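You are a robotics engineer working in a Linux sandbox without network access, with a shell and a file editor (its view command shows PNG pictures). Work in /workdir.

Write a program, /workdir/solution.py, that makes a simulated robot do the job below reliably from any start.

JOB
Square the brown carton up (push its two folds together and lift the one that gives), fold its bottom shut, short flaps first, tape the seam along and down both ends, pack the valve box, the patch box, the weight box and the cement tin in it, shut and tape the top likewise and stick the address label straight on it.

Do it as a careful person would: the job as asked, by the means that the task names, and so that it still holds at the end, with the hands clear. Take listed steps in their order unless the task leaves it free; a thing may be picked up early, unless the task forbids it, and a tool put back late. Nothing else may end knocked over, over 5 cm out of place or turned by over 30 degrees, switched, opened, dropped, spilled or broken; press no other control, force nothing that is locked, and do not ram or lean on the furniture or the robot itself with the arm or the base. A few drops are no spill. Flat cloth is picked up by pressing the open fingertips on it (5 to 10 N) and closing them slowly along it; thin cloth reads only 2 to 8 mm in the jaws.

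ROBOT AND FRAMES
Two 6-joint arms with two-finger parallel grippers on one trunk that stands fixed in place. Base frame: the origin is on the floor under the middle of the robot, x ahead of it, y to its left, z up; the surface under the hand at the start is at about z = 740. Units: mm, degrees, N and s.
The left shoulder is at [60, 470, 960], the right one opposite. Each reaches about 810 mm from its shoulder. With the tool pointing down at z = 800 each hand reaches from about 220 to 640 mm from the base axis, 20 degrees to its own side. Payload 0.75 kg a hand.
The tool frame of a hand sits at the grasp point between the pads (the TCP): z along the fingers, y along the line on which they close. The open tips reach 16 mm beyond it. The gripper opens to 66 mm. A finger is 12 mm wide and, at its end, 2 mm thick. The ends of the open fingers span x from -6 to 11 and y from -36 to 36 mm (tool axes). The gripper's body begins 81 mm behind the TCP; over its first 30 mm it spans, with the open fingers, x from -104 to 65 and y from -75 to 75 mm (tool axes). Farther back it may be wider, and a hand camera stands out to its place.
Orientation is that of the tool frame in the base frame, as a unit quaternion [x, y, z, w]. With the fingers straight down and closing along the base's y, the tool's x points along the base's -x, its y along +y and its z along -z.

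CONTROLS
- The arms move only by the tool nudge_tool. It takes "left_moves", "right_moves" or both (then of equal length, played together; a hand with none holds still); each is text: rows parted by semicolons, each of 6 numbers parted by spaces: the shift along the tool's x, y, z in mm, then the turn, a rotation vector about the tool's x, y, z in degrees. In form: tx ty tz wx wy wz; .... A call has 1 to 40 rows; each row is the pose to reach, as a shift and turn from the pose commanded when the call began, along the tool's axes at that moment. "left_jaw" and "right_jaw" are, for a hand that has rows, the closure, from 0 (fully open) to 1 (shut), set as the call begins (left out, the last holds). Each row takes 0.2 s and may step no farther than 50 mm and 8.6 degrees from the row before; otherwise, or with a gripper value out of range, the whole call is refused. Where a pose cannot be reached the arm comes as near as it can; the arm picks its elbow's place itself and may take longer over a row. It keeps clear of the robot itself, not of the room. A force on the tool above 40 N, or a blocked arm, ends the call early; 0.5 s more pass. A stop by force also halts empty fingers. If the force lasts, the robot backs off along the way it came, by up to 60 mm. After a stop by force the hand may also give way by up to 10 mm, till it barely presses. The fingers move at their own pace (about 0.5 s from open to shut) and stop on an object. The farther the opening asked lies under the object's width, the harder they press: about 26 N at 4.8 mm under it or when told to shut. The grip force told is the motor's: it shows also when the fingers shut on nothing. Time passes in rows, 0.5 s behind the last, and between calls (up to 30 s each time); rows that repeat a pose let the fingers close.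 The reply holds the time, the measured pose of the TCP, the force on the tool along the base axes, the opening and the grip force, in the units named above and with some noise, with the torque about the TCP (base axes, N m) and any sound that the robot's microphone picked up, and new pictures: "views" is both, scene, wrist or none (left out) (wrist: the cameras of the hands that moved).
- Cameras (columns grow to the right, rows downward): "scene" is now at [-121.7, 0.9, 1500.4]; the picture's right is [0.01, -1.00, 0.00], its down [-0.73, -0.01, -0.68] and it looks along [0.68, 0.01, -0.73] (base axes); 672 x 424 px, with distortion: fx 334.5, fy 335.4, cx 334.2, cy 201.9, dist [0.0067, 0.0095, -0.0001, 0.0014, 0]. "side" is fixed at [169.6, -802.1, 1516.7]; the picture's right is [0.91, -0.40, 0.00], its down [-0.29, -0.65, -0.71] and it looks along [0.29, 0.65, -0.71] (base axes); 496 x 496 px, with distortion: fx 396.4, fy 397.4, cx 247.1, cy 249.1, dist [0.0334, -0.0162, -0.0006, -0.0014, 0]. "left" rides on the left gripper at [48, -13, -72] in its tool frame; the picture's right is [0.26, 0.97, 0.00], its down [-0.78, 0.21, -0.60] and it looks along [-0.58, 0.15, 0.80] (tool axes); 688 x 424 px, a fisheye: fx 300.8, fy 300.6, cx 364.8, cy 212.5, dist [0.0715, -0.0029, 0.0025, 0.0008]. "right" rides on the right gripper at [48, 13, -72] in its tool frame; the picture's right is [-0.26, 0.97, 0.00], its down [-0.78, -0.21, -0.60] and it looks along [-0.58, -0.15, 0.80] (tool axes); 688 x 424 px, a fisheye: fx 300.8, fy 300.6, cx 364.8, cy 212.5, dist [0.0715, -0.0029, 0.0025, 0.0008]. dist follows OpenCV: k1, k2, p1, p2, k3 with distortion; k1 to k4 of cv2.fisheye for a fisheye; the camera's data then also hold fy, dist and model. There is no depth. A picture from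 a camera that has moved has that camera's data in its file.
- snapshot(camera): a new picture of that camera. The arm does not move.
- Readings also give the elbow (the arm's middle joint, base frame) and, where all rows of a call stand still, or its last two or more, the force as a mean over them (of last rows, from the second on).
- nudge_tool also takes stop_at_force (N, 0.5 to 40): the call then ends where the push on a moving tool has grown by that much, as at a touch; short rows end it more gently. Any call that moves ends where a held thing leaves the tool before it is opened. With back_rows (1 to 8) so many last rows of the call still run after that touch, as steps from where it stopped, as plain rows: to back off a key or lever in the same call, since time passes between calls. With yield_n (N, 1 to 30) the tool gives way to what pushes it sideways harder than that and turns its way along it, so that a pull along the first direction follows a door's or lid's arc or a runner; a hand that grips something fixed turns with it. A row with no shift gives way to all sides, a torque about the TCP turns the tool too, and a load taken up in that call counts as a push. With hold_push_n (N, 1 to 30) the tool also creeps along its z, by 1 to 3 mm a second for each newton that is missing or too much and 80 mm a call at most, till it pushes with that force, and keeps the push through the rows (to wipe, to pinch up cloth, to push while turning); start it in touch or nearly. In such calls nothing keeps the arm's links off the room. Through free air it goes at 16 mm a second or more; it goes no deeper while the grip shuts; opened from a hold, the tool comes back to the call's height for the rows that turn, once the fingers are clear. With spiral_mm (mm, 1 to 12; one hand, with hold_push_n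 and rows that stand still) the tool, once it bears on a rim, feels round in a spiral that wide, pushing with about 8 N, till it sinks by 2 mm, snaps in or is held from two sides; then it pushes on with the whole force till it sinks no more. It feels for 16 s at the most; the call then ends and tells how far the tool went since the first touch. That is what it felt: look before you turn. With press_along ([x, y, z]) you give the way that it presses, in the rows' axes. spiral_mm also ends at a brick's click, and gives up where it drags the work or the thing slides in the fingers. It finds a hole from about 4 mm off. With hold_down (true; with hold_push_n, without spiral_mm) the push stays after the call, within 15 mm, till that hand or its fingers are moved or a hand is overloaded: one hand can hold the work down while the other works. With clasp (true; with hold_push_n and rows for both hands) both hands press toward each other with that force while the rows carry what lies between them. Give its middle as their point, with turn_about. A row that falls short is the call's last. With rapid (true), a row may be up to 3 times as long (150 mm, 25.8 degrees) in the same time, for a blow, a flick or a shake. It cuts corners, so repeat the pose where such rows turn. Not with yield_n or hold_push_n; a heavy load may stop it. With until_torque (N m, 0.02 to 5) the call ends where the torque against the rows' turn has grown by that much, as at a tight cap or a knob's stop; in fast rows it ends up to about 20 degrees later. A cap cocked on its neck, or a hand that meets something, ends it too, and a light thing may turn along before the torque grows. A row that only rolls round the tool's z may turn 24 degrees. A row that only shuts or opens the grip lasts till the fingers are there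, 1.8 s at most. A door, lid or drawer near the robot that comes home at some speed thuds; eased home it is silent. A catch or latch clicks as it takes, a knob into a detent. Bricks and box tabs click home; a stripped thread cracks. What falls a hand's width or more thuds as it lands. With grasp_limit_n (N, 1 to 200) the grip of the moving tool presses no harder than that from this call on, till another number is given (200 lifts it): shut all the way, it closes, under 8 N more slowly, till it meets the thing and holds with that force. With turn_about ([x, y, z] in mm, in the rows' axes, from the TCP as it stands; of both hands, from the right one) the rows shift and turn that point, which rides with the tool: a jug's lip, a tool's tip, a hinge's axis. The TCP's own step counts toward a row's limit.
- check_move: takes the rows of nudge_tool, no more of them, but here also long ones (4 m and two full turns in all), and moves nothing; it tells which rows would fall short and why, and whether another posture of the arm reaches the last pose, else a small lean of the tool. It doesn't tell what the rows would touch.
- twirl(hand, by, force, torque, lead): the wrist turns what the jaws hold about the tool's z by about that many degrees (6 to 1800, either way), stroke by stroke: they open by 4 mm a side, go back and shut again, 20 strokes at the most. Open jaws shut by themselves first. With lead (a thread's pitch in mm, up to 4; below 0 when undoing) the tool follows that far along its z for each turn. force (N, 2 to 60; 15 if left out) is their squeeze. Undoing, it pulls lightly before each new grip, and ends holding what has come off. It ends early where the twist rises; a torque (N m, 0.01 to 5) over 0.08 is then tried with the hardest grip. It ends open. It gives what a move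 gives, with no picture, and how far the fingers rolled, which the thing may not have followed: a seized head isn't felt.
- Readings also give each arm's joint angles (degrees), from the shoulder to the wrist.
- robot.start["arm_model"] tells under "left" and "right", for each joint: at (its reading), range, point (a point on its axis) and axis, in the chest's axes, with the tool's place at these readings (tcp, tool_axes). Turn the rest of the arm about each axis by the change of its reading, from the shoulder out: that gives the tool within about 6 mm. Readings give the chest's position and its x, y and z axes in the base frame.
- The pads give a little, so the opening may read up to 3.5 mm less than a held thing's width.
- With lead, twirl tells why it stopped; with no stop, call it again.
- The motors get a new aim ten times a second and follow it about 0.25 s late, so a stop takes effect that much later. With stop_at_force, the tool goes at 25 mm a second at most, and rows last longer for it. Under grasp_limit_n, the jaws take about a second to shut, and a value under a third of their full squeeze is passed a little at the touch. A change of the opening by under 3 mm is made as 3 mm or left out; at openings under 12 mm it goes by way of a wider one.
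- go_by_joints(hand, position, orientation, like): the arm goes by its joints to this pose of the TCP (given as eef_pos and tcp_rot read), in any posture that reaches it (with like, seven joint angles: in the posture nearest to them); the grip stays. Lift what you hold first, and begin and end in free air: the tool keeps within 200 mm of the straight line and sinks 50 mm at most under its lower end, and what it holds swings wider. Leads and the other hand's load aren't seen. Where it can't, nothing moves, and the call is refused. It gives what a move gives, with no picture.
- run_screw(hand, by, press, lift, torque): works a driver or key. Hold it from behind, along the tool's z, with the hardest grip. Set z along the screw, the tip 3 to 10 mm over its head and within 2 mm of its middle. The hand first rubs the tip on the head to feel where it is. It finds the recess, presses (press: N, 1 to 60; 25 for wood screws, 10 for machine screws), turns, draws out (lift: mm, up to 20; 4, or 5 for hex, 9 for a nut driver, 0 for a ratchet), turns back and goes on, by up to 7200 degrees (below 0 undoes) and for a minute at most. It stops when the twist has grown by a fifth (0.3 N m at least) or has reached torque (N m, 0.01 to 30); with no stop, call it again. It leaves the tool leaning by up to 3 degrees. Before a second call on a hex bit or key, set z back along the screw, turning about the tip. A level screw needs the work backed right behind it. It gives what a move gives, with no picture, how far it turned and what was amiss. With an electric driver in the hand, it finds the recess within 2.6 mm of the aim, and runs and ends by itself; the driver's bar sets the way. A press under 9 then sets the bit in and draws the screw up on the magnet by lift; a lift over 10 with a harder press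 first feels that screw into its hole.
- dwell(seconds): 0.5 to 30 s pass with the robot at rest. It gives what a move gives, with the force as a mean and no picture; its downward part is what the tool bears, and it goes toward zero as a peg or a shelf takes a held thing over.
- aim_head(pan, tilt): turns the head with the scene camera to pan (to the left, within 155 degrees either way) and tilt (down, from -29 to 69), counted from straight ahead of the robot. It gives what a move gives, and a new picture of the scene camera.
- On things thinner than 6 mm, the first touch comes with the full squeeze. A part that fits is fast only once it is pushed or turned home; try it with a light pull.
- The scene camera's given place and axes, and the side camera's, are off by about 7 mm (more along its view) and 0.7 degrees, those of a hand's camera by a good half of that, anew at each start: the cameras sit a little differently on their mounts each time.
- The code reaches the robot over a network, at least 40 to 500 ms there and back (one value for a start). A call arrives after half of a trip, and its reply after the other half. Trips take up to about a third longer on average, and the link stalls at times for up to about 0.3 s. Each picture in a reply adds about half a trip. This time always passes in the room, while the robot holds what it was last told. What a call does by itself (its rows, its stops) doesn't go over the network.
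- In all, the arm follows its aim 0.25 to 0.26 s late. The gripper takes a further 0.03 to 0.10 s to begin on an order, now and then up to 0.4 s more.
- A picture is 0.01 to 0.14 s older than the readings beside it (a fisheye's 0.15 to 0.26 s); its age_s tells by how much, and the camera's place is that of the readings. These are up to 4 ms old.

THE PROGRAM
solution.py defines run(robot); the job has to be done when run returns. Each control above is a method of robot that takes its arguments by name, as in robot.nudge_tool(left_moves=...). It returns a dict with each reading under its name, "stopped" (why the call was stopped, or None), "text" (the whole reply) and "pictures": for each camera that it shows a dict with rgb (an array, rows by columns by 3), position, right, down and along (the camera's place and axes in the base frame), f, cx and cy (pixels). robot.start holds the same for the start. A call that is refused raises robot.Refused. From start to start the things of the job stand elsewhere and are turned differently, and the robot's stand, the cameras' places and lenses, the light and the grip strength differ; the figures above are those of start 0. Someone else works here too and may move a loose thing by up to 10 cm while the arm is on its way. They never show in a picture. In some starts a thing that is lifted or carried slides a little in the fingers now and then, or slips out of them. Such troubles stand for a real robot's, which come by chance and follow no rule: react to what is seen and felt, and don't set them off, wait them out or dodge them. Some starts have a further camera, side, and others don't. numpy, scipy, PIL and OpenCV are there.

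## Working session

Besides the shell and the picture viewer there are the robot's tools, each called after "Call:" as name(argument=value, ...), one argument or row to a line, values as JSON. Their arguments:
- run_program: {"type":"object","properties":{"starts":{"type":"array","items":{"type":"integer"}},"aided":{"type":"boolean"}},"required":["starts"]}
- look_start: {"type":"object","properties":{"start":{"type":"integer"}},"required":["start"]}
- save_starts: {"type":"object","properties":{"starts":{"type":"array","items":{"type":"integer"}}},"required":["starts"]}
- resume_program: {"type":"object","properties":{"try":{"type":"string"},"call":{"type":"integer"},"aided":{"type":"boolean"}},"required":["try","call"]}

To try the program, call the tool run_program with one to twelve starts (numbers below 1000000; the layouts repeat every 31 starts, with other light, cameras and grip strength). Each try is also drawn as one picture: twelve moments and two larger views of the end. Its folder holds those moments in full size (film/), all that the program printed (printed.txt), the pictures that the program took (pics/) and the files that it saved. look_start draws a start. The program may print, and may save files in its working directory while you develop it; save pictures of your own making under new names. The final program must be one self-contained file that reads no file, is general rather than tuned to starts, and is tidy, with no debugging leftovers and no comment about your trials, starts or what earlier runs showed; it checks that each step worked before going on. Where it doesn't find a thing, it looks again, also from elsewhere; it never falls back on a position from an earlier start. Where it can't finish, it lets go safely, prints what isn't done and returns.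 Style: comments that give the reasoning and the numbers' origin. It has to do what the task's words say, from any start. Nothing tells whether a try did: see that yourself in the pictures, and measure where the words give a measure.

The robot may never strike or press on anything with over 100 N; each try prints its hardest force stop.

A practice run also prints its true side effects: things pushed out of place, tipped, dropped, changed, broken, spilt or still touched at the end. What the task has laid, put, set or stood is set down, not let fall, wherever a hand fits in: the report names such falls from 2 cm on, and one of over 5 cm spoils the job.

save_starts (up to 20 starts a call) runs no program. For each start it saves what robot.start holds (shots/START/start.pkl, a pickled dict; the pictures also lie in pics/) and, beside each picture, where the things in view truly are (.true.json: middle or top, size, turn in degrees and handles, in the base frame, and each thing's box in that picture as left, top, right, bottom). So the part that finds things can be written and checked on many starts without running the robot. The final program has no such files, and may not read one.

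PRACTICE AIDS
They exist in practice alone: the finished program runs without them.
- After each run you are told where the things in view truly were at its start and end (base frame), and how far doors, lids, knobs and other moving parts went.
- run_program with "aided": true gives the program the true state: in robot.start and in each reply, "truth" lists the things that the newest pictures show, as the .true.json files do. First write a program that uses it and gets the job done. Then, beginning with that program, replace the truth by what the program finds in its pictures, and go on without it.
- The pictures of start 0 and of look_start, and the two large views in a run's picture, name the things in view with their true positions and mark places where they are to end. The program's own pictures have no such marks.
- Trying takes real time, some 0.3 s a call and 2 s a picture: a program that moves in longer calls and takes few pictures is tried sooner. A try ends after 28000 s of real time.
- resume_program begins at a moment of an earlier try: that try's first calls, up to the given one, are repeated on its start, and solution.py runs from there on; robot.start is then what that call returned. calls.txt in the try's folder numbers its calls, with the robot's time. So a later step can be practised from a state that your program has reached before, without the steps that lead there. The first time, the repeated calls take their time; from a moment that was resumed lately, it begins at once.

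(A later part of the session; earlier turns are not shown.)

```bash
cd /workdir && cat src/b_view.py
```

```text
# ---------------------------------------------------------------- pictures

# Colours are taken as (log R/G, log G/B, mean log): the first two hardly change with light and shade.
# The bench's wood is at this place when grey is at (0, 0); each camera's colour cast is reckoned from it.
WOOD = vec(0.20, 0.31)


class View:
    """One picture with its camera's model."""

    def __init__(self, picture):
        self.rgb = picture["rgb"]
        u, _, vt = np.linalg.svd(np.column_stack([picture["right"], picture["down"], picture["along"]]))
        self.pose = pose(picture["position"], u @ vt)
        self.f = vec(picture["f"], picture.get("fy", picture["f"]))
        self.c = vec(picture["cx"], picture["cy"])
        self.k = np.array(picture.get("dist", np.zeros(5)), float)
        self.fisheye = picture.get("model") == "fisheye"
        r, g, b = np.moveaxis(np.log(self.rgb.astype(np.float32) + 4), 2, 0)
        self.tone = np.dstack([r - g, g - b, (r + g + b) / 3])

    @property
    def eye(self):
        return self.pose[:3, 3]

    def _bend(self, a):
        k = self.k
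        return a * (1 + k[0] * a ** 2 + k[1] * a ** 4 + k[2] * a ** 6 + k[3] * a ** 8)

    def _warp(self, x, y):
        k = self.k
        r2 = np.minimum(x * x + y * y, 4.0)
        g = 1 + r2 * (k[0] + r2 * (k[1] + r2 * k[4]))
        return (x * g + 2 * k[2] * x * y + k[3] * (r2 + 2 * x * x),
                y * g + k[2] * (r2 + 2 * y * y) + 2 * k[3] * x * y)

    def pixel(self, points):
        x, y, z = np.moveaxis(at(inv(self.pose), points), -1, 0)
        if self.fisheye:
            r = np.hypot(x, y) + 1e-9
            g = self._bend(np.minimum(np.arctan2(r, z), 1.7)) / r
            u, v = x * g, y * g
        else:
            z = np.maximum(z, 1.0)
            u, v = self._warp(x / z, y / z)
        return np.stack([u, v], -1) * self.f + self.c

    def ray(self, pixels):
        u, v = np.moveaxis((np.asarray(pixels, float) - self.c) / self.f, -1, 0)
        if self.fisheye:
            a = r = np.hypot(u, v) + 1e-9
            for _ in range(12):
                a = a - 0.8 * (self._bend(a) - r)
            d = np.stack([u / r * np.sin(a), v / r * np.sin(a), np.cos(a)], -1)
        else:
            x, y = u, v
            for _ in range(8):
                a, b = self._warp(x, y)
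                x, y = x + u - a, y + v - b
            d = np.stack([x, y, np.ones_like(x)], -1)
            d /= np.linalg.norm(d, axis=-1, keepdims=True)
        return d @ self.pose[:3, :3].T

    def at_height(self, pixels, z):
        d = self.ray(pixels)
        return self.eye + d * ((z - self.eye[2]) / np.minimum(d[..., 2], -1e-3))[..., None]

    def holds(self, pixels, margin=2):
        return np.all((pixels > margin) & (pixels < vec(*self.rgb.shape[1::-1]) - 1 - margin), -1)

    def read(self, pixels, image=None):
        image = self.tone if image is None else image
        rows = pixels.reshape(-1, pixels.shape[-2], 2).astype(np.float32)
        values = cv2.remap(image, rows[..., 0], rows[..., 1], cv2.INTER_LINEAR, borderMode=cv2.BORDER_REPLICATE)
        return values.reshape(pixels.shape[:-1] + image.shape[2:])


def colour_cast(views):
    """What a camera adds to the tones, from the warm part of what it shows of the bench."""
    bench = grid(range(310, 620, 6), range(-700, 330, 6), [TABLE])
    tones = np.vstack([v.read(p[v.holds(p)]) for v in views for p in [v.pixel(bench)] if v.holds(p).any()])
    wood = tones[tones[:, :2].sum(1) > 0.25]
    return (np.median(wood, 0) - vec(*WOOD, 0)).astype(np.float32)


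def colour_mask(view, name):
    """Bounds between the printed colours and the wood, which lie 0.3 or more apart in tone."""
    u, v, light = np.moveaxis(cv2.GaussianBlur(view.tone, (0, 0), 0.6), 2, 0)
    return {"green": (u < -0.15) & (v > -0.02) & (light > -1.6),
            "blue": (u < -0.08) & (v < -0.2 + 0.3 * np.minimum(0, light + 1.2)),
            "red": (u > 0.36) & (v < 0.02 + 0.45 * u - 0.1 * u * u),
            "yellow": (v > 0.62) & (u < 0.04 + 0.25 * v) & (u > -0.1),
            "white": (light > 0.1) & (u < 0.13) & (u > -0.2) & (v < 0.16) & (v > -0.2),
            "wood": (np.abs(u - WOOD[0]) < 0.12) & (np.abs(v - WOOD[1]) < 0.17) & (light > -1.1)}[name]


def disc(size):
    return cv2.getStructuringElement(cv2.MORPH_ELLIPSE, (int(size) | 1,) * 2)


def blobs(view, name, with_print=0):
    """Outlines (pixels) of the patches of a colour. White that touches one and reaches no farther than with_print
    pixels from it is print, and belongs to it."""
    mask = colour_mask(view, name).astype(np.uint8)
    mask &= cv2.morphologyEx(mask, cv2.MORPH_OPEN, np.ones((2, 2), np.uint8))
    if with_print:
        away = cv2.distanceTransform(1 - mask, cv2.DIST_L2, 3)
        whites, count = ndimage.label(colour_mask(view, "white"))
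        index = np.arange(count + 1)
        belongs = (ndimage.minimum(away, whites, index) < 4.5) & (ndimage.maximum(away, whites, index) < with_print) & (index > 0)
        mask |= belongs[whites]
    count, groups = cv2.connectedComponents(cv2.dilate(mask, disc(5 if view.fisheye else 3)))
    groups *= mask
    found = [np.argwhere(groups == k)[:, ::-1] for k in np.flatnonzero(np.bincount(groups.ravel(), minlength=count) > 25) if k]
    return [cv2.convexHull(p.astype(np.int32))[:, 0].astype(float) for p in found]


def fit_outline(view, outline, shape, guesses, spread):
    """Fits a convex shape to a patch: in each of 24 directions both must reach equally far.

    shape(x) gives the shape's corners. Returns x and the mean miss in mm."""
    rays = view.ray(outline)
    frame = axes(rays.mean(0), view.pose[:3, 1])
    compass = ring(0, 0, 1, [0], 24)[:, :2].T

    def reach(directions):
        p = directions @ frame
        return (p[:, :2] / p[:, 2:] @ compass).max(0)

    seen = reach(rays) + 0.5 / view.f[0]
    far = norm(shape(guesses[0]).mean(0) - view.eye)
    blur = max(1.0, 0.6 * far / view.f[0])

    def fit(x0):
        def misses(x):
            return np.r_[far * (reach(shape(x) - view.eye) - seen), (x - x0) / spread]
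        result = least_squares(misses, x0, loss="soft_l1", f_scale=blur, max_nfev=30)
        return result.x, float(np.abs(result.fun[:24]).mean())

    return min((fit(np.array(x0, float)) for x0 in guesses), key=lambda f: f[1])


# ---------------------------------------------------------------- models of flat panels, fitted by their edges

def dots(lines, counts):
    """Points spread along lines (n x 2 x 3), and the lines' directions there."""
    which = np.repeat(np.arange(len(lines)), counts)
    share = np.concatenate([(np.arange(n) + 1.0) / (n + 1) for n in counts])[:, None]
    run = (lines[:, 1] - lines[:, 0])[which]
    return lines[which, 0] + share * run, run / np.linalg.norm(run, axis=1, keepdims=True)


def dot_counts(lines, step):
    return np.maximum(2, np.linalg.norm(lines[:, 1] - lines[:, 0], axis=1) // step).astype(int)


def unhidden(eye, points, panels):
    """Which points no panel (a parallelogram of four corners) hides. A panel doesn't hide what lies on it."""
    free = np.ones(len(points), bool)
    sight = points - eye
    far = np.linalg.norm(sight, axis=1)
    for corner, a, _, b in panels:
        frame = np.linalg.inv(np.column_stack([a - corner, b - corner, unit(np.cross(a - corner, b - corner))]))
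        e, d = frame @ (eye - corner), sight @ frame.T
        s = -e[2] / np.where(np.abs(d[:, 2]) < 1e-9, 1e-9, d[:, 2])
        hit = e[:2] + s[:, None] * d[:, :2]
        free &= ~((s > 0) & ((1 - s) * far > 6) & np.all((hit > 0) & (hit < 1), 1))
    return free


# Card against wood differs little in hue and card against card not at all, so hue counts double and light counts.
EDGE_WEIGHTS = np.float32([2.5, 1.5, 1.0])


def is_robot(tones):
    """The arms are dark and grey."""
    return (tones[..., 2] < -0.35) & (tones[..., 0] + tones[..., 1] < 0.2)


def across(view, points, along):
    pixels = view.pixel(points)
    d = view.pixel(points + along) - pixels
    d /= np.linalg.norm(d, axis=1, keepdims=True) + 1e-9
    return pixels, d, d[:, ::-1] * (-1, 1)


def edge_marks(view, pixels, tangent, normal, span):
    """Across each point: where the tone changes fastest (pixels off), and how much each such place counts."""
    steps = np.arange(-span - 3, span + 3.1)
    spots = (pixels[:, None, None] + steps[None, :, None, None] * normal[:, None, None]
             + vec(-2, -1, 0, 1, 2)[None, None, :, None] * tangent[:, None, None])
    tones = view.read(spots.reshape(len(pixels), -1, 2)).reshape(len(pixels), len(steps), 5, 3).mean(2)
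    slope = np.linalg.norm(ndimage.gaussian_filter1d(tones, 0.8, 1, order=1) * EDGE_WEIGHTS, axis=2)
    before, here, after = slope[:, 2:-4], slope[:, 3:-3], slope[:, 4:-2]
    peak = (here >= before) & (here > after)
    offsets = steps[3:-3] + np.clip((after - before) / (2 * (2 * here - before - after) + 1e-6), -0.5, 0.5)
    hidden = is_robot(tones[:, :-6]) & is_robot(tones[:, 6:])
    return offsets, peak * ~hidden * here ** 2 / (here ** 2 + 0.06 ** 2), ~hidden[:, span]


def fit_edges(views, model, x0, spread, spans=(8, 4, 2)):
    """Moves a model onto the edges in the pictures. model(x) gives its lines and its panels.

    Every edge near a model point pulls, in a window that narrows, so that wood grain and print are outvoted.
    Returns x and how well the visible points lie on edges (0 to 1)."""
    x0, spread = np.array(x0, float), np.array(spread, float)
    x, counts, support = x0.copy(), dot_counts(model(x0)[0], 7), 0.0
    for span in spans:
        lines, panels = model(x)
        points, along = dots(lines, counts)
        moved = [dots(model(x + 0.1 * e)[0], counts)[0] for e in np.eye(len(x))]
        slopes, offsets, weights = [], [], []
        for view in views:
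            pixels, tangent, normal = across(view, points, along)
            use = np.flatnonzero(unhidden(view.eye, points, panels) & view.holds(pixels, 4))
            if len(use):
                off, weight, free = edge_marks(view, pixels[use], tangent[use], normal[use], span)
                slope = np.column_stack([np.sum((view.pixel(m) - pixels) * normal, 1) / 0.1 for m in moved])
                slopes.append(slope[use][free])
                offsets.append(off[free])
                weights.append(weight[free])
        if sum(map(len, slopes)) < 15:
            return x, 0.0
        slopes, offsets, weights = np.vstack(slopes), np.vstack(offsets), np.vstack(weights)
        step = np.zeros(len(x))
        for width in np.geomspace(span / 2, max(0.8, span / 5), 10):
            pull = weights * np.exp(-0.5 * ((offsets - (slopes @ step)[:, None]) / width) ** 2)
            share = pull / (pull.sum(1, keepdims=True) + 0.25)
            # Neighbouring points see the same edge, so four of them count as one against the first guess.
            firm, aim = share.sum(1) / (4 * width ** 2), (share * offsets).sum(1) / (4 * width ** 2)
            step = np.linalg.solve((slopes.T * firm) @ slopes + np.diag(spread ** -2),
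                                   slopes.T @ aim + (x0 - x) / spread ** 2)
        x, support = x + step, float(pull.max(1).mean())
    return x, support


def edge_maps(view):
    """For eight directions, how strong an edge runs that way near each pixel; and how rough the picture is there."""
    tone = cv2.GaussianBlur(view.tone, (0, 0), 1.0) * EDGE_WEIGHTS
    gx, gy = cv2.Sobel(tone, -1, 1, 0) / 8, cv2.Sobel(tone, -1, 0, 1) / 8
    maps = []
    for k in range(8):
        c, s = cos(22.5 * k), sin(22.5 * k)
        net = np.linalg.norm(c * gx + s * gy, axis=2) - np.linalg.norm(c * gy - s * gx, axis=2)
        net = np.maximum(net, 0) ** 2
        maps.append(cv2.GaussianBlur(net / (net + 0.05 ** 2), (0, 0), 1.2))
    rough = cv2.GaussianBlur(np.hypot(gx[..., 2], gy[..., 2]), (0, 0), 1.5)
    warm = view.tone[..., 0] + view.tone[..., 1]
    rough = np.where(is_robot(view.tone), 0.5, np.maximum(rough / (rough + 0.015), warm < 0.2))
    return np.array(maps), rough


def search_edges(view, model, x0, reach, turn, keep=3):
    """The best rough places (x, y and yaw, the first three of x) of a plain brown model: edges on its lines,
    and no texture on its panels."""
    maps, rough = edge_maps(view)
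    limit = np.array(rough.shape[::-1]) - 1
    shifts = grid(np.arange(-reach[0], reach[0] + 1, 6), np.arange(-reach[1], reach[1] + 1, 6), [0])
    found = []
    for yaw in np.arange(-turn, turn + 1, 3):
        x = np.array(x0, float)
        x[2] += yaw
        lines, panels = model(x)
        points, along = dots(lines, dot_counts(lines, 22))
        use = unhidden(view.eye, points, panels)
        normal = across(view, points[use], along[use])[2]
        way = np.round(np.degrees(np.arctan2(normal[:, 1], normal[:, 0])) / 22.5).astype(int) % 8
        inner = np.array([c + i * (a - c) + j * (b - c) for c, a, _, b in panels for i in (0.15, 0.5, 0.85) for j in (0.2, 0.8)])
        inner = inner[unhidden(view.eye, inner, panels)]
        u, v = np.moveaxis(np.clip(view.pixel(shifts[:, None] + np.vstack([points[use], inner])) + 0.5, 0, limit).astype(int), 2, 0)
        n = len(way)
        score = maps[way, v[:, :n], u[:, :n]].mean(1) - 0.6 * rough[v[:, n:], u[:, n:]].mean(1)
        for k in np.argsort(-score)[:20]:
            found.append((score[k], np.r_[x[:2] + shifts[k, :2], x[2:]]))
    best = []
    for _, x in sorted(found, key=lambda f: -f[0]):
        if len(best) < keep and all(norm((x - other)[:3] * (1, 1, 2)) > 13 for other in best):
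            best.append(x)
    return best


def locate(view, model, guesses, reach, turn, spread):
    """Searches round each guess and fits the model. Returns x and its support."""
    fits = [fit_edges([view], model, x, spread, (5, 3)) for guess in guesses for x in search_edges(view, model, guess, reach, turn)]
    return max((fit_edges([view], model, x, spread, (4, 2, 2)) for x, _ in sorted(fits, key=lambda f: -f[1])[:2]), key=lambda f: f[1])
```

```bash
cd /workdir && cat src/d_things.py src/e_room.py src/f_moves.py
```

```text
# ---------------------------------------------------------------- the things
# Sizes were measured on the things themselves. The carton's walls are 240 x 170 inside and 3.5 thick.

HALF_LONG, HALF_SHORT, FLAP = 122.0, 87.0, 85.0     # to the middle of the card
SHORT_DROP = 4.0                                    # the short flaps are hinged this much nearer the middle
ON_FLAPS, ON_BOTTOM = 187.0, 103.0                  # height of the upper long hinges, upside down and upright
FLAT_LONG, FLAT_HALF = 411.0, 136.0


def outline_of(panel):
    return [(panel[k], panel[(k + 1) % 4]) for k in range(4)]


def flat_model(x):
    """The flat carton. x: the middle of its left fold and its yaw; the carton lies toward that frame's -y."""
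    frame = level(*x[:3], TABLE + 9)
    top = np.array([(-FLAT_HALF, 0, -3), (FLAT_HALF, 0, -3), (FLAT_HALF, -FLAT_LONG, 2), (-FLAT_HALF, -FLAT_LONG, 2)])
    slots = [((s * 52, -170, 3), (s * FLAT_HALF, -170, 3)) for s in (1, -1)]
    return at(frame, np.array(outline_of(top) + slots)), at(frame, top[None])


def tube(frame, depth, skew, flaps):
    """Lines and panels of the opened carton. The frame is in the middle of one opening, with y along the seam and
    z out of the carton. flaps: how far the flaps at +y, -y, +x and -x are folded in; skew: degrees off square."""
    wide = (HALF_SHORT + 1) * vec(cos(skew), sin(skew), 0)
    long = (HALF_LONG + 1) * Y
    lines, panels = [], []
    for out, along, drop, angle in zip((long, -long, wide, -wide), (wide, wide, long, long), (SHORT_DROP, SHORT_DROP, 0, 0), flaps):
        inward = -unit(out - along * (out @ along) / (along @ along))
        hinge, foot, side = out - drop * Z, out - (depth - drop * (depth > 150)) * Z, along - 3 * unit(along)
        tip = hinge + FLAP * (Z * cos(angle) + inward * sin(angle))
        panels += [(foot - along, foot + along, hinge + along, hinge - along), (hinge - side, hinge + side, tip + side, tip - side)]
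        lines += [(foot - along, foot + along)] + outline_of(panels[-1])
    lines += [(i * long + j * wide - depth * Z, i * long + j * wide) for i in (1, -1) for j in (1, -1)]
    return at(frame, np.array(lines)), at(frame, np.array(panels))


def standing_model(height):
    """x: place and yaw, skew, and the four upper flaps."""
    return lambda x: tube(level(*x[:3], TABLE + height), height, x[3], x[4:])


def lying_frame(x):
    """The frame of the opening that faces the robot, for a carton on its side. x: place, yaw and skew."""
    return level(*x[:3], TABLE + 2 + HALF_SHORT * cos(x[3])) @ pose(-51 * X, rot(Y, -90))


def lying_model(x):
    return tube(lying_frame(x), ON_FLAPS, x[3], (0, 0, 0, 0))


# The goods: length, width and height, and the colour that each is known by.
VALVE, PATCH, WEIGHT, TIN = "valve box", "patch box", "weight box", "cement tin"
GOODS = {VALVE: (85, 48, 42), PATCH: (80, 52, 32), WEIGHT: (70, 45, 34), TIN: (50, 50, 52)}
COLOUR = {VALVE: "green", PATCH: "red", WEIGHT: "blue", TIN: "yellow"}
# The tape gun lies on its side. Its frame is on the roller, x toward the nose and y toward the roll.
GUN_MIDDLE = TABLE + 29
HANDLE = block((-295, -168), (22, 44), (-17, 17))
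HUB = ring(-105, 59, 37, [25], 20)
# The label lies on the feeder, x toward its heading; the peel bar sticks out beside its free end.
FEEDER_TOP = TABLE + 75
LABEL_HALF = vec(57, 38)
LABEL_WHITE = np.vstack([block((-57, 57), (-38, 38), [0]), block((-32, -24), (-50, 50), [0])])


def corners_of(name):
    a, b, h = GOODS[name]
    return ring(0, 0, a / 2, (0, h), 20) if name == TIN else block((-a / 2, a / 2), (-b / 2, b / 2), (0, h))


def fit_patches(view, outlines, corners, floor, fits_here, yaws):
    """Fits a shape, whose frame is at the height floor, to each patch. Returns (mean miss, frame), best first."""
    found = []
    for outline in outlines:
        middle = view.at_height(outline, floor + corners[:, 2].mean()).mean(0)
        if fits_here(middle) and view.holds(outline, 1).all():
            guesses = [(*(middle - rot(Z, yaw) @ corners.mean(0))[:2], yaw) for yaw in yaws]
            x, miss = fit_outline(view, outline, lambda x: at(level(*x, floor), corners), guesses, vec(99, 99, 60))
            found.append((miss, level(*x, floor)))
    return sorted(found, key=lambda f: f[0])


def find_good(view, name, fits_here, floor=TABLE):
    # The tin's white lid reaches 25 mm from its yellow tag.
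    print_reach = 32 * view.f[0] / (view.eye[2] - floor - GOODS[name][2])
    outlines = blobs(view, COLOUR[name], print_reach)
    return fit_patches(view, outlines, corners_of(name), floor, fits_here, (0,) if name == TIN else (0, 60, 120))


def find_gun(view):
    """The gun's frame from its red handle and its red hub, or None."""
    outlines = blobs(view, "red")
    handles, hubs = (fit_patches(view, outlines, shape - shape.mean(0) * (1, 1, 0), GUN_MIDDLE, lambda p: p[1] < -150, yaws)
                     for shape, yaws in ((HANDLE, (-50, 0, 50)), (HUB, (0,))))
    apart = (HUB.mean(0) - HANDLE.mean(0)) * (1, 1, 0)
    pairs = [(a + b + abs(norm(hub[:3, 3] - handle[:3, 3]) - norm(apart)), handle[:3, 3], hub[:3, 3])
             for a, handle in handles for b, hub in hubs]
    miss, handle, hub = min(pairs, key=lambda p: p[0], default=(99, None, None))
    if miss > 20:
        return None
    turn = rot(Z, math.degrees(math.atan2(*(hub - handle)[1::-1]) - math.atan2(apart[1], apart[0])))
    return pose((handle + hub) / 2 - turn @ (HUB.mean(0) + HANDLE.mean(0)) * (0.5, 0.5, 0), turn)


def label_model(height):
    def model(x):
        sheet = at(level(*x, height), np.array([(1, 1, 0), (1, -1, 0), (-1, -1, 0), (-1, 1, 0)]) * (*LABEL_HALF, 0))
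        return np.array(outline_of(sheet)), []
    return model


def find_label(view, height, white, yaw, fits_here):
    """The label's frame, or None."""
    found = fit_patches(view, blobs(view, "white"), white, height, fits_here, (yaw - 25, yaw + 25))
    if not found or found[0][0] > 8:
        return None
    x, _ = fit_edges([view], label_model(height), (*found[0][1][:2, 3], yaw_of(found[0][1])), (4, 4, 4), (3, 2))
    return level(*x, height)


# ---------------------------------------------------------------- what is where, and keeping clear of it

# The hand as balls (x, y, z, radius in the tool's frame), from the sizes given and from pictures of it.
# A finger thickens from 2 mm at its end to 42 mm; its balls are (x, how far outside the pad, z, radius).
FINGER = [(x, out, z, r) for out, z, r in ((0, 13, 3), (3.5, 2, 4.5), (6.5, -12, 7)) for x in (-3, 8)] + [(2, 10, -32, 12), (0, 14, -58, 18)]
BODY = ([(x, y, -96, 16) for x in (-10, 10) for y in (-60, -30, 0, 30, 60)]
        + [(50, 0, -98, 16), (-45, 0, -112, 22), (-83, 0, -113, 22), (0, 0, -135, 38), (0, 0, -190, 40)])
# The gun with its roll, in its own frame.
GUN_BALLS = np.array([(0, 0, 0, 27), (-40, 22, 0, 30), (-105, 59, 0, 58), (-150, 10, 0, 30), (-230, 33, 0, 22), (-280, 33, 0, 22)], float)


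def placed(t, balls):
    return np.column_stack([at(t, balls[:, :3]), balls[:, 3]])


def hand_balls(hand, poses, opening=OPEN):
    own = [(x, s * (opening / 2 + out), z, r) for s in (1, -1) for x, out, z, r in FINGER] + BODY + [(50, 13 * MIRROR[hand], -76, 16)]
    return np.vstack([placed(t, np.array(own, float)) for t in poses])


def arm_balls(arm, q):
    elbow, wrist, tool = links(arm.hand, q)
    forearm = [(*(elbow + s * (wrist - elbow)), 42) for s in np.linspace(0, 0.85, 6)]
    return np.vstack([forearm, hand_balls(arm.hand, [tool], arm.jaw)] + ([] if arm.load is None else [placed(tool, arm.load)]))


def points_as_balls(points, radius=0.0):
    return np.column_stack([points, np.full(len(points), radius)])


class Solid:
    """An upright box in a frame, from corner low to corner high, with its upright edges rounded by round_by."""

    def __init__(self, frame, low, high, round_by=0.0):
        self.into = inv(frame @ pose(np.add(low, high) / 2))
        self.half = np.subtract(high, low) / 2 - (round_by, round_by, 0)
        self.round_by = round_by

    def clearance(self, balls):
        d = np.abs(at(self.into, balls[:, :3])) - self.half
        flat = np.hypot(*np.maximum(d[:, :2], 0).T) + np.minimum(d[:, :2].max(1), 0) - self.round_by
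        away = np.hypot(np.maximum(flat, 0), np.maximum(d[:, 2], 0)) + np.minimum(np.maximum(flat, d[:, 2]), 0)
        return float(np.min(away - balls[:, 3], initial=999))


def good_solid(name, frame):
    a, b, h = GOODS[name]
    return Solid(frame, (-a / 2, -b / 2, 0), (a / 2, b / 2, h), a / 2 if name == TIN else 0)


def gun_solids(frame):
    return [Solid(frame, (-159, 5, -29), (-51, 113, 29), 54), Solid(frame, (-295, 20, -29), (-160, 46, 18)),
            Solid(frame, (-180, -12, -29), (12, 32, 26))]


def feeder_solids(label):
    return [Solid(label, (-34, -60, -75), (86, 60, 2)), Solid(label, (-58, -39, -3), (0, 39, 2))]


class Room:
    """solids holds a list of Solid under each name."""

    def __init__(self):
        base = np.eye(4)
        self.front = self.left = None
        self.solids = {"stand": [Solid(base, (-400, -900, 0), (172, 900, 835))],
                       # The picture board and the stock cartons; nothing of the job lies as far back.
                       "back": [Solid(base, (672, -1200, 0), (1200, 900, 1150))]}

    def clearance(self, balls, skip=(), only=None):
        names = [name for name in only or self.solids if name in self.solids and name not in skip]
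        return min((solid.clearance(balls) for name in names for solid in self.solids[name]), default=999.0)

    def map_bench(self, view, known):
        """Finds the bench's front and left edges, and whatever else stands on it. known: point clouds to leave out."""
        xs, ys = np.arange(190, 670, 5.0), np.arange(-950, 750, 5.0)
        pixels = view.pixel(grid(xs, ys, [TABLE])).reshape(len(xs), len(ys), 2)
        wood = colour_mask(view, "wood").astype(np.uint8)
        for points in known:
            cv2.fillConvexPoly(wood, cv2.convexHull(view.pixel(points).round().astype(np.int32)), 1)
        bare = (view.read(pixels, wood) > 0) & view.holds(pixels)
        bare = cv2.morphologyEx(bare.astype(np.uint8), cv2.MORPH_OPEN, disc(5)) > 0
        # The top's front face is wood too, and seems to add a little.
        self.front = np.median(xs[bare[:, np.abs(ys + 200) < 300].argmax(0)]) + 5
        self.left = np.median(ys[::-1][bare[xs > self.front + 20, ::-1].argmax(1)])
        taken = ~bare & (xs > self.front + 20)[:, None] & (ys < self.left - 15) & (ys > self.left - 1280)
        taken = cv2.morphologyEx(cv2.morphologyEx(taken.astype(np.uint8), cv2.MORPH_OPEN, disc(5)), cv2.MORPH_CLOSE, disc(9))
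        self.solids["spares"] = []
        for contour in cv2.findContours(taken, cv2.RETR_EXTERNAL, cv2.CHAIN_APPROX_NONE)[0]:
            if cv2.contourArea(contour) > 80:
                points = np.column_stack([xs[contour[:, 0, 1]], ys[contour[:, 0, 0]], np.full(len(contour), TABLE)])
                middle, radius = cv2.minEnclosingCircle(np.float32(points[:, :2]))
                # A patch includes the bench that the thing hides; a spare roll of tape is taken at its real size.
                x, miss = fit_outline(view, view.pixel(points), lambda x: ring(*x, 54, (TABLE, TABLE + 48)), [middle], 99)
                if miss < 9:
                    middle, radius = x, 57
                self.solids["spares"].append(Solid(level(*middle, 0), (-radius, -radius, 0), (radius, radius, 50), radius))


def raised(q):
    return q - vec(0, 20, 0, 0, 0, 0)


def drawn_in(q):
    """The wrist 1300 mm up and near the shoulder: there the hand clears the open carton however it is turned."""
    return np.r_[q[0], -15, 95, q[3:]]


def aside(q, bend):
    return np.r_[10, -15, 95, q[3], bend, q[5]]


class Mover(Bot):
    """The robot in its room: it finds ways that touch nothing."""

    def __init__(self, robot):
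        super().__init__(robot)
        self.room = Room()

    def room_for(self, hand, q, skip=()):
        """How near the arm comes to anything, the bench and the other arm included."""
        balls = arm_balls(self.arm[hand], q)
        other = self.arm[R if hand == L else L]
        others = arm_balls(other, other.q)
        apart = np.linalg.norm(balls[:, None, :3] - others[:, :3], axis=2) - balls[:, 3:] - others[:, 3]
        return min(self.room.clearance(balls, skip), apart.min(), np.min(balls[:, 2] - balls[:, 3]) - TABLE)

    def go(self, hand, goal, skip=()):
        """To the joint angles goal, by the first of several ways that leaves room."""
        arm = self.arm[hand]
        start = arm.aimed_joints()
        out, back = [raised(start), drawn_in(start)], [drawn_in(goal), raised(goal)]
        if start[4] * goal[4] > 0:
            detours = [[], out[:1], back[1:], out[:1] + back[1:], out + back, out + [aside(start, start[4]), aside(goal, goal[4])] + back]
        else:
            # With the wrist nearly straight, the hand stays almost in place while the wrist turns over.
            over = [aside(start, math.copysign(25, start[4])), aside(goal, math.copysign(25, goal[4]))]
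            detours = [out[:1] + over + back[1:], out + over + back]
        wanted = min(25, min(self.room_for(hand, q, skip) for q in (start, goal)) - 3)
        tried = []
        for detour in detours:
            route = [start] + [q for q in detour if slack_of_joints(hand, q) > 0] + [goal]
            room = min(self.room_for(hand, a + (b - a) * s, skip) for a, b in zip(route, route[1:])
                       for s in np.linspace(0, 1, 2 + int(np.abs(b - a).max() // 4)))
            tried.append((room, route))
            if room >= wanted:
                break
        room, route = max(tried, key=lambda t: t[0])
        if room < min(wanted, 5):
            raise Trouble(f"no free way for the {hand} arm")
        poses = []
        for a, b in zip(route, route[1:]):
            if a[4] * b[4] > 0:
                poses += joint_line(hand, a, b)
            else:
                self.send({hand: poses})
                self.jump(hand, b)
                poses = []
        self.send({hand: poses})

    def travel(self, hand, path, bend=None, skip=()):
        """To the first of the poses, in a posture that carries through all of them. bend: the sign of the wrist's."""
        now = self.arm[hand].q
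        options = [(slack, q) for slack, q in ways(hand, path) if slack > -2 and (bend is None or bend * q[4] > 0)]
        if not options:
            raise Trouble(f"the {hand} arm can't reach {path[0][:3, 3].round()}")
        self.go(hand, max(options, key=lambda o: min(o[0], 10) - 0.01 * np.abs(o[1] - now).sum())[1], skip)

    def clear_off(self, *hands):
        """High up and out of the head camera's view of the bench."""
        for hand in hands:
            q = self.arm[hand].aimed_joints()
            self.go(hand, aside(q, math.copysign(45, q[4])))


# ---------------------------------------------------------------- the hands' poses for each step
# flat is the frame on the bench under the flat carton's left fold; top is that of the opened carton (see tube).

def flat_balls(flat):
    return points_as_balls(dots(flat_model((*flat[:2, 3], yaw_of(flat)))[0][:4], [12, 18, 12, 18])[0] - 4 * Z, 6)


def carton_balls(top, depth, above):
    """The carton's walls, from depth under the frame to above over it."""
    rim = [(x, y) for x in np.linspace(-84, 84, 7) for y in np.linspace(-119, 119, 9) if abs(x) == 84 or abs(y) == 119]
    return placed(top, np.array([(x, y, z, 6) for x, y in rim for z in np.linspace(6 - depth, above - 6, 8)]))


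def on_flat(point, height):
    """The right hand's shut fingertips on the flat carton; steep, so that the pads are on the card."""
    return tips((*point[:2], TABLE + 13 + height), lean(12, Y), Y)


def dragged(flat, point, shift):
    """The flat carton's frames as a fingertip drags it: it swings in behind the finger like a trailer.

    Its friction acts as if spread 135 mm round a point 185 mm from the left fold (from drags at nine points)."""
    frames, count = [flat], math.ceil(norm(shift) / 15)
    for k in range(count):
        lever = point + shift * k / count - at(frames[-1], (0, -185, 0))
        turn = math.degrees(np.cross(lever, shift / count)[2] / (135 ** 2 + lever @ lever))
        frames.append(pose(point + shift * (k + 1) / count, rot(Z, turn)) @ pose(-point - shift * k / count) @ frames[-1])
    return frames


def at_left_fold(flat, out, height, slant=22):
    return flat @ tips((0, out, height), lean(slant, -Y), -Y)


def at_right_fold(flat, out, height):
    return flat @ tips((0, -FLAT_LONG - out, height), lean(25, Y), Y)


def raising(flat, angle):
    """The right fingers carry the raised fold round its wall's lower hinge.

    Only a push toward the other fold opens the carton without tipping it, so the fingers come upright and take the
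    fold on their sides. They aim some way into it, as the arm gives 1 mm for each newton."""
    along = lean(np.interp(angle, (15, 40, 60), (25, 0, -8)), Y)
    fold = vec(0, -241 - 170 * cos(angle) + np.interp(angle, (15, 40, 90), (19, 9, 3)), 5 + 170 * sin(angle))
    return flat @ tips(fold + np.interp(angle, (40, 80), (2, 14)) * along, along, Y)


def shearing(base, angle, out=0, back=False):
    """One hand's tips low on one wall, the other's high on the other: the pair bends the lying carton over.
    base is the frame under the middle of the wall that it lies on."""
    left, right = (150, 85) if back else (90, 155)
    return {L: base @ tips((0, 120 + out - left * cos(angle), 2 + left * sin(angle)), lean(72, -Y), -Y),
            R: base @ tips((0, -120 - out - right * cos(angle), 2 + right * sin(angle)), lean(65 if back else 10, Y), Y)}


def lying_spot(flat):
    """The carton is let slide to the right as it is bent over, so that the left hand needs no more room."""
    return flat @ pose(-170 * Y)


def squaring_paths(flat):
    bent = [shearing(flat @ pose(-120 * Y), 90), shearing(lying_spot(flat), 135), shearing(lying_spot(flat), 85, 30)]
    return {L: [at_left_fold(flat, 10, 70), at_left_fold(flat, 10, 6), at_left_fold(flat, 2, 9, 50)] + [b[L] for b in bent],
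            R: [at_right_fold(flat, 14, 70), at_right_fold(flat, 14, 7)] + [raising(flat, a) for a in (20, 40, 60, 90)] + [b[R] for b in bent]}


def on_long_flap(side, angle, radius, along, off=0.0):
    return vec(side * (HALF_SHORT - radius * sin(angle) + off * cos(angle)), along, radius * cos(angle) + off * sin(angle))


def pinching(top, angle, depth=22):
    """The left hand takes the far long flap by its left edge, so that a roll of the wrist folds it."""
    return top @ tips(on_long_flap(1, angle, 66, 120 - depth), -Y, vec(-sin(angle), 0, cos(angle)))


def standing_path(lying, standing):
    """The right hand takes the upper long flap's edge and tips the carton up over its far lower edge, then turns it.
    At first it points a little down, to stay over the robot's own stand."""
    yaw, path = math.degrees(math.atan2(-lying[0, 1], lying[1, 1])), []
    for share in np.linspace(0, 1, 21):
        angle, way = 90 * min(1, share / 0.75), max(0, share - 0.4) / 0.6
        turn = rot(Z, yaw + way * (yaw_of(standing) - yaw)) @ rot(Y, angle - 90)
        place = (1 - way) * at(lying, -51 * Z) + way * standing[:3, 3] + 51 * turn[:, 2]
        top = pose((*place[:2], TABLE + (HALF_SHORT + 2) * cos(angle) + ON_FLAPS * sin(angle)), turn)
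        path.append(top @ tips((HALF_SHORT, 0, FLAP - 24), lean(max(0, 10 - angle), -X), Y))
    return [backed(path[0], 55)] + path


def grasps(name):
    """(slant, tool pose in the good's frame): across its width, the pads' middle over its middle, the mount up."""
    height = max(GOODS[name][2] - 24, 11)
    for yaw in range(0, 360, 30 if name == TIN else 180):
        way = vec(cos(yaw), sin(yaw), 0)
        for slant in (12, 24, 0, 36):
            yield slant, tips(height * Z + 11 * sin(slant) * way, lean(slant, way), way)


def good_balls(name):
    a, b, h = GOODS[name]
    if name == TIN:
        return points_as_balls(ring(0, 0, 15, (10, h - 10), 8), 10)
    return points_as_balls(grid(np.linspace(8 - a / 2, a / 2 - 8, 5), np.linspace(8 - b / 2, b / 2 - 8, 3), (8, h - 8)), 9)
```

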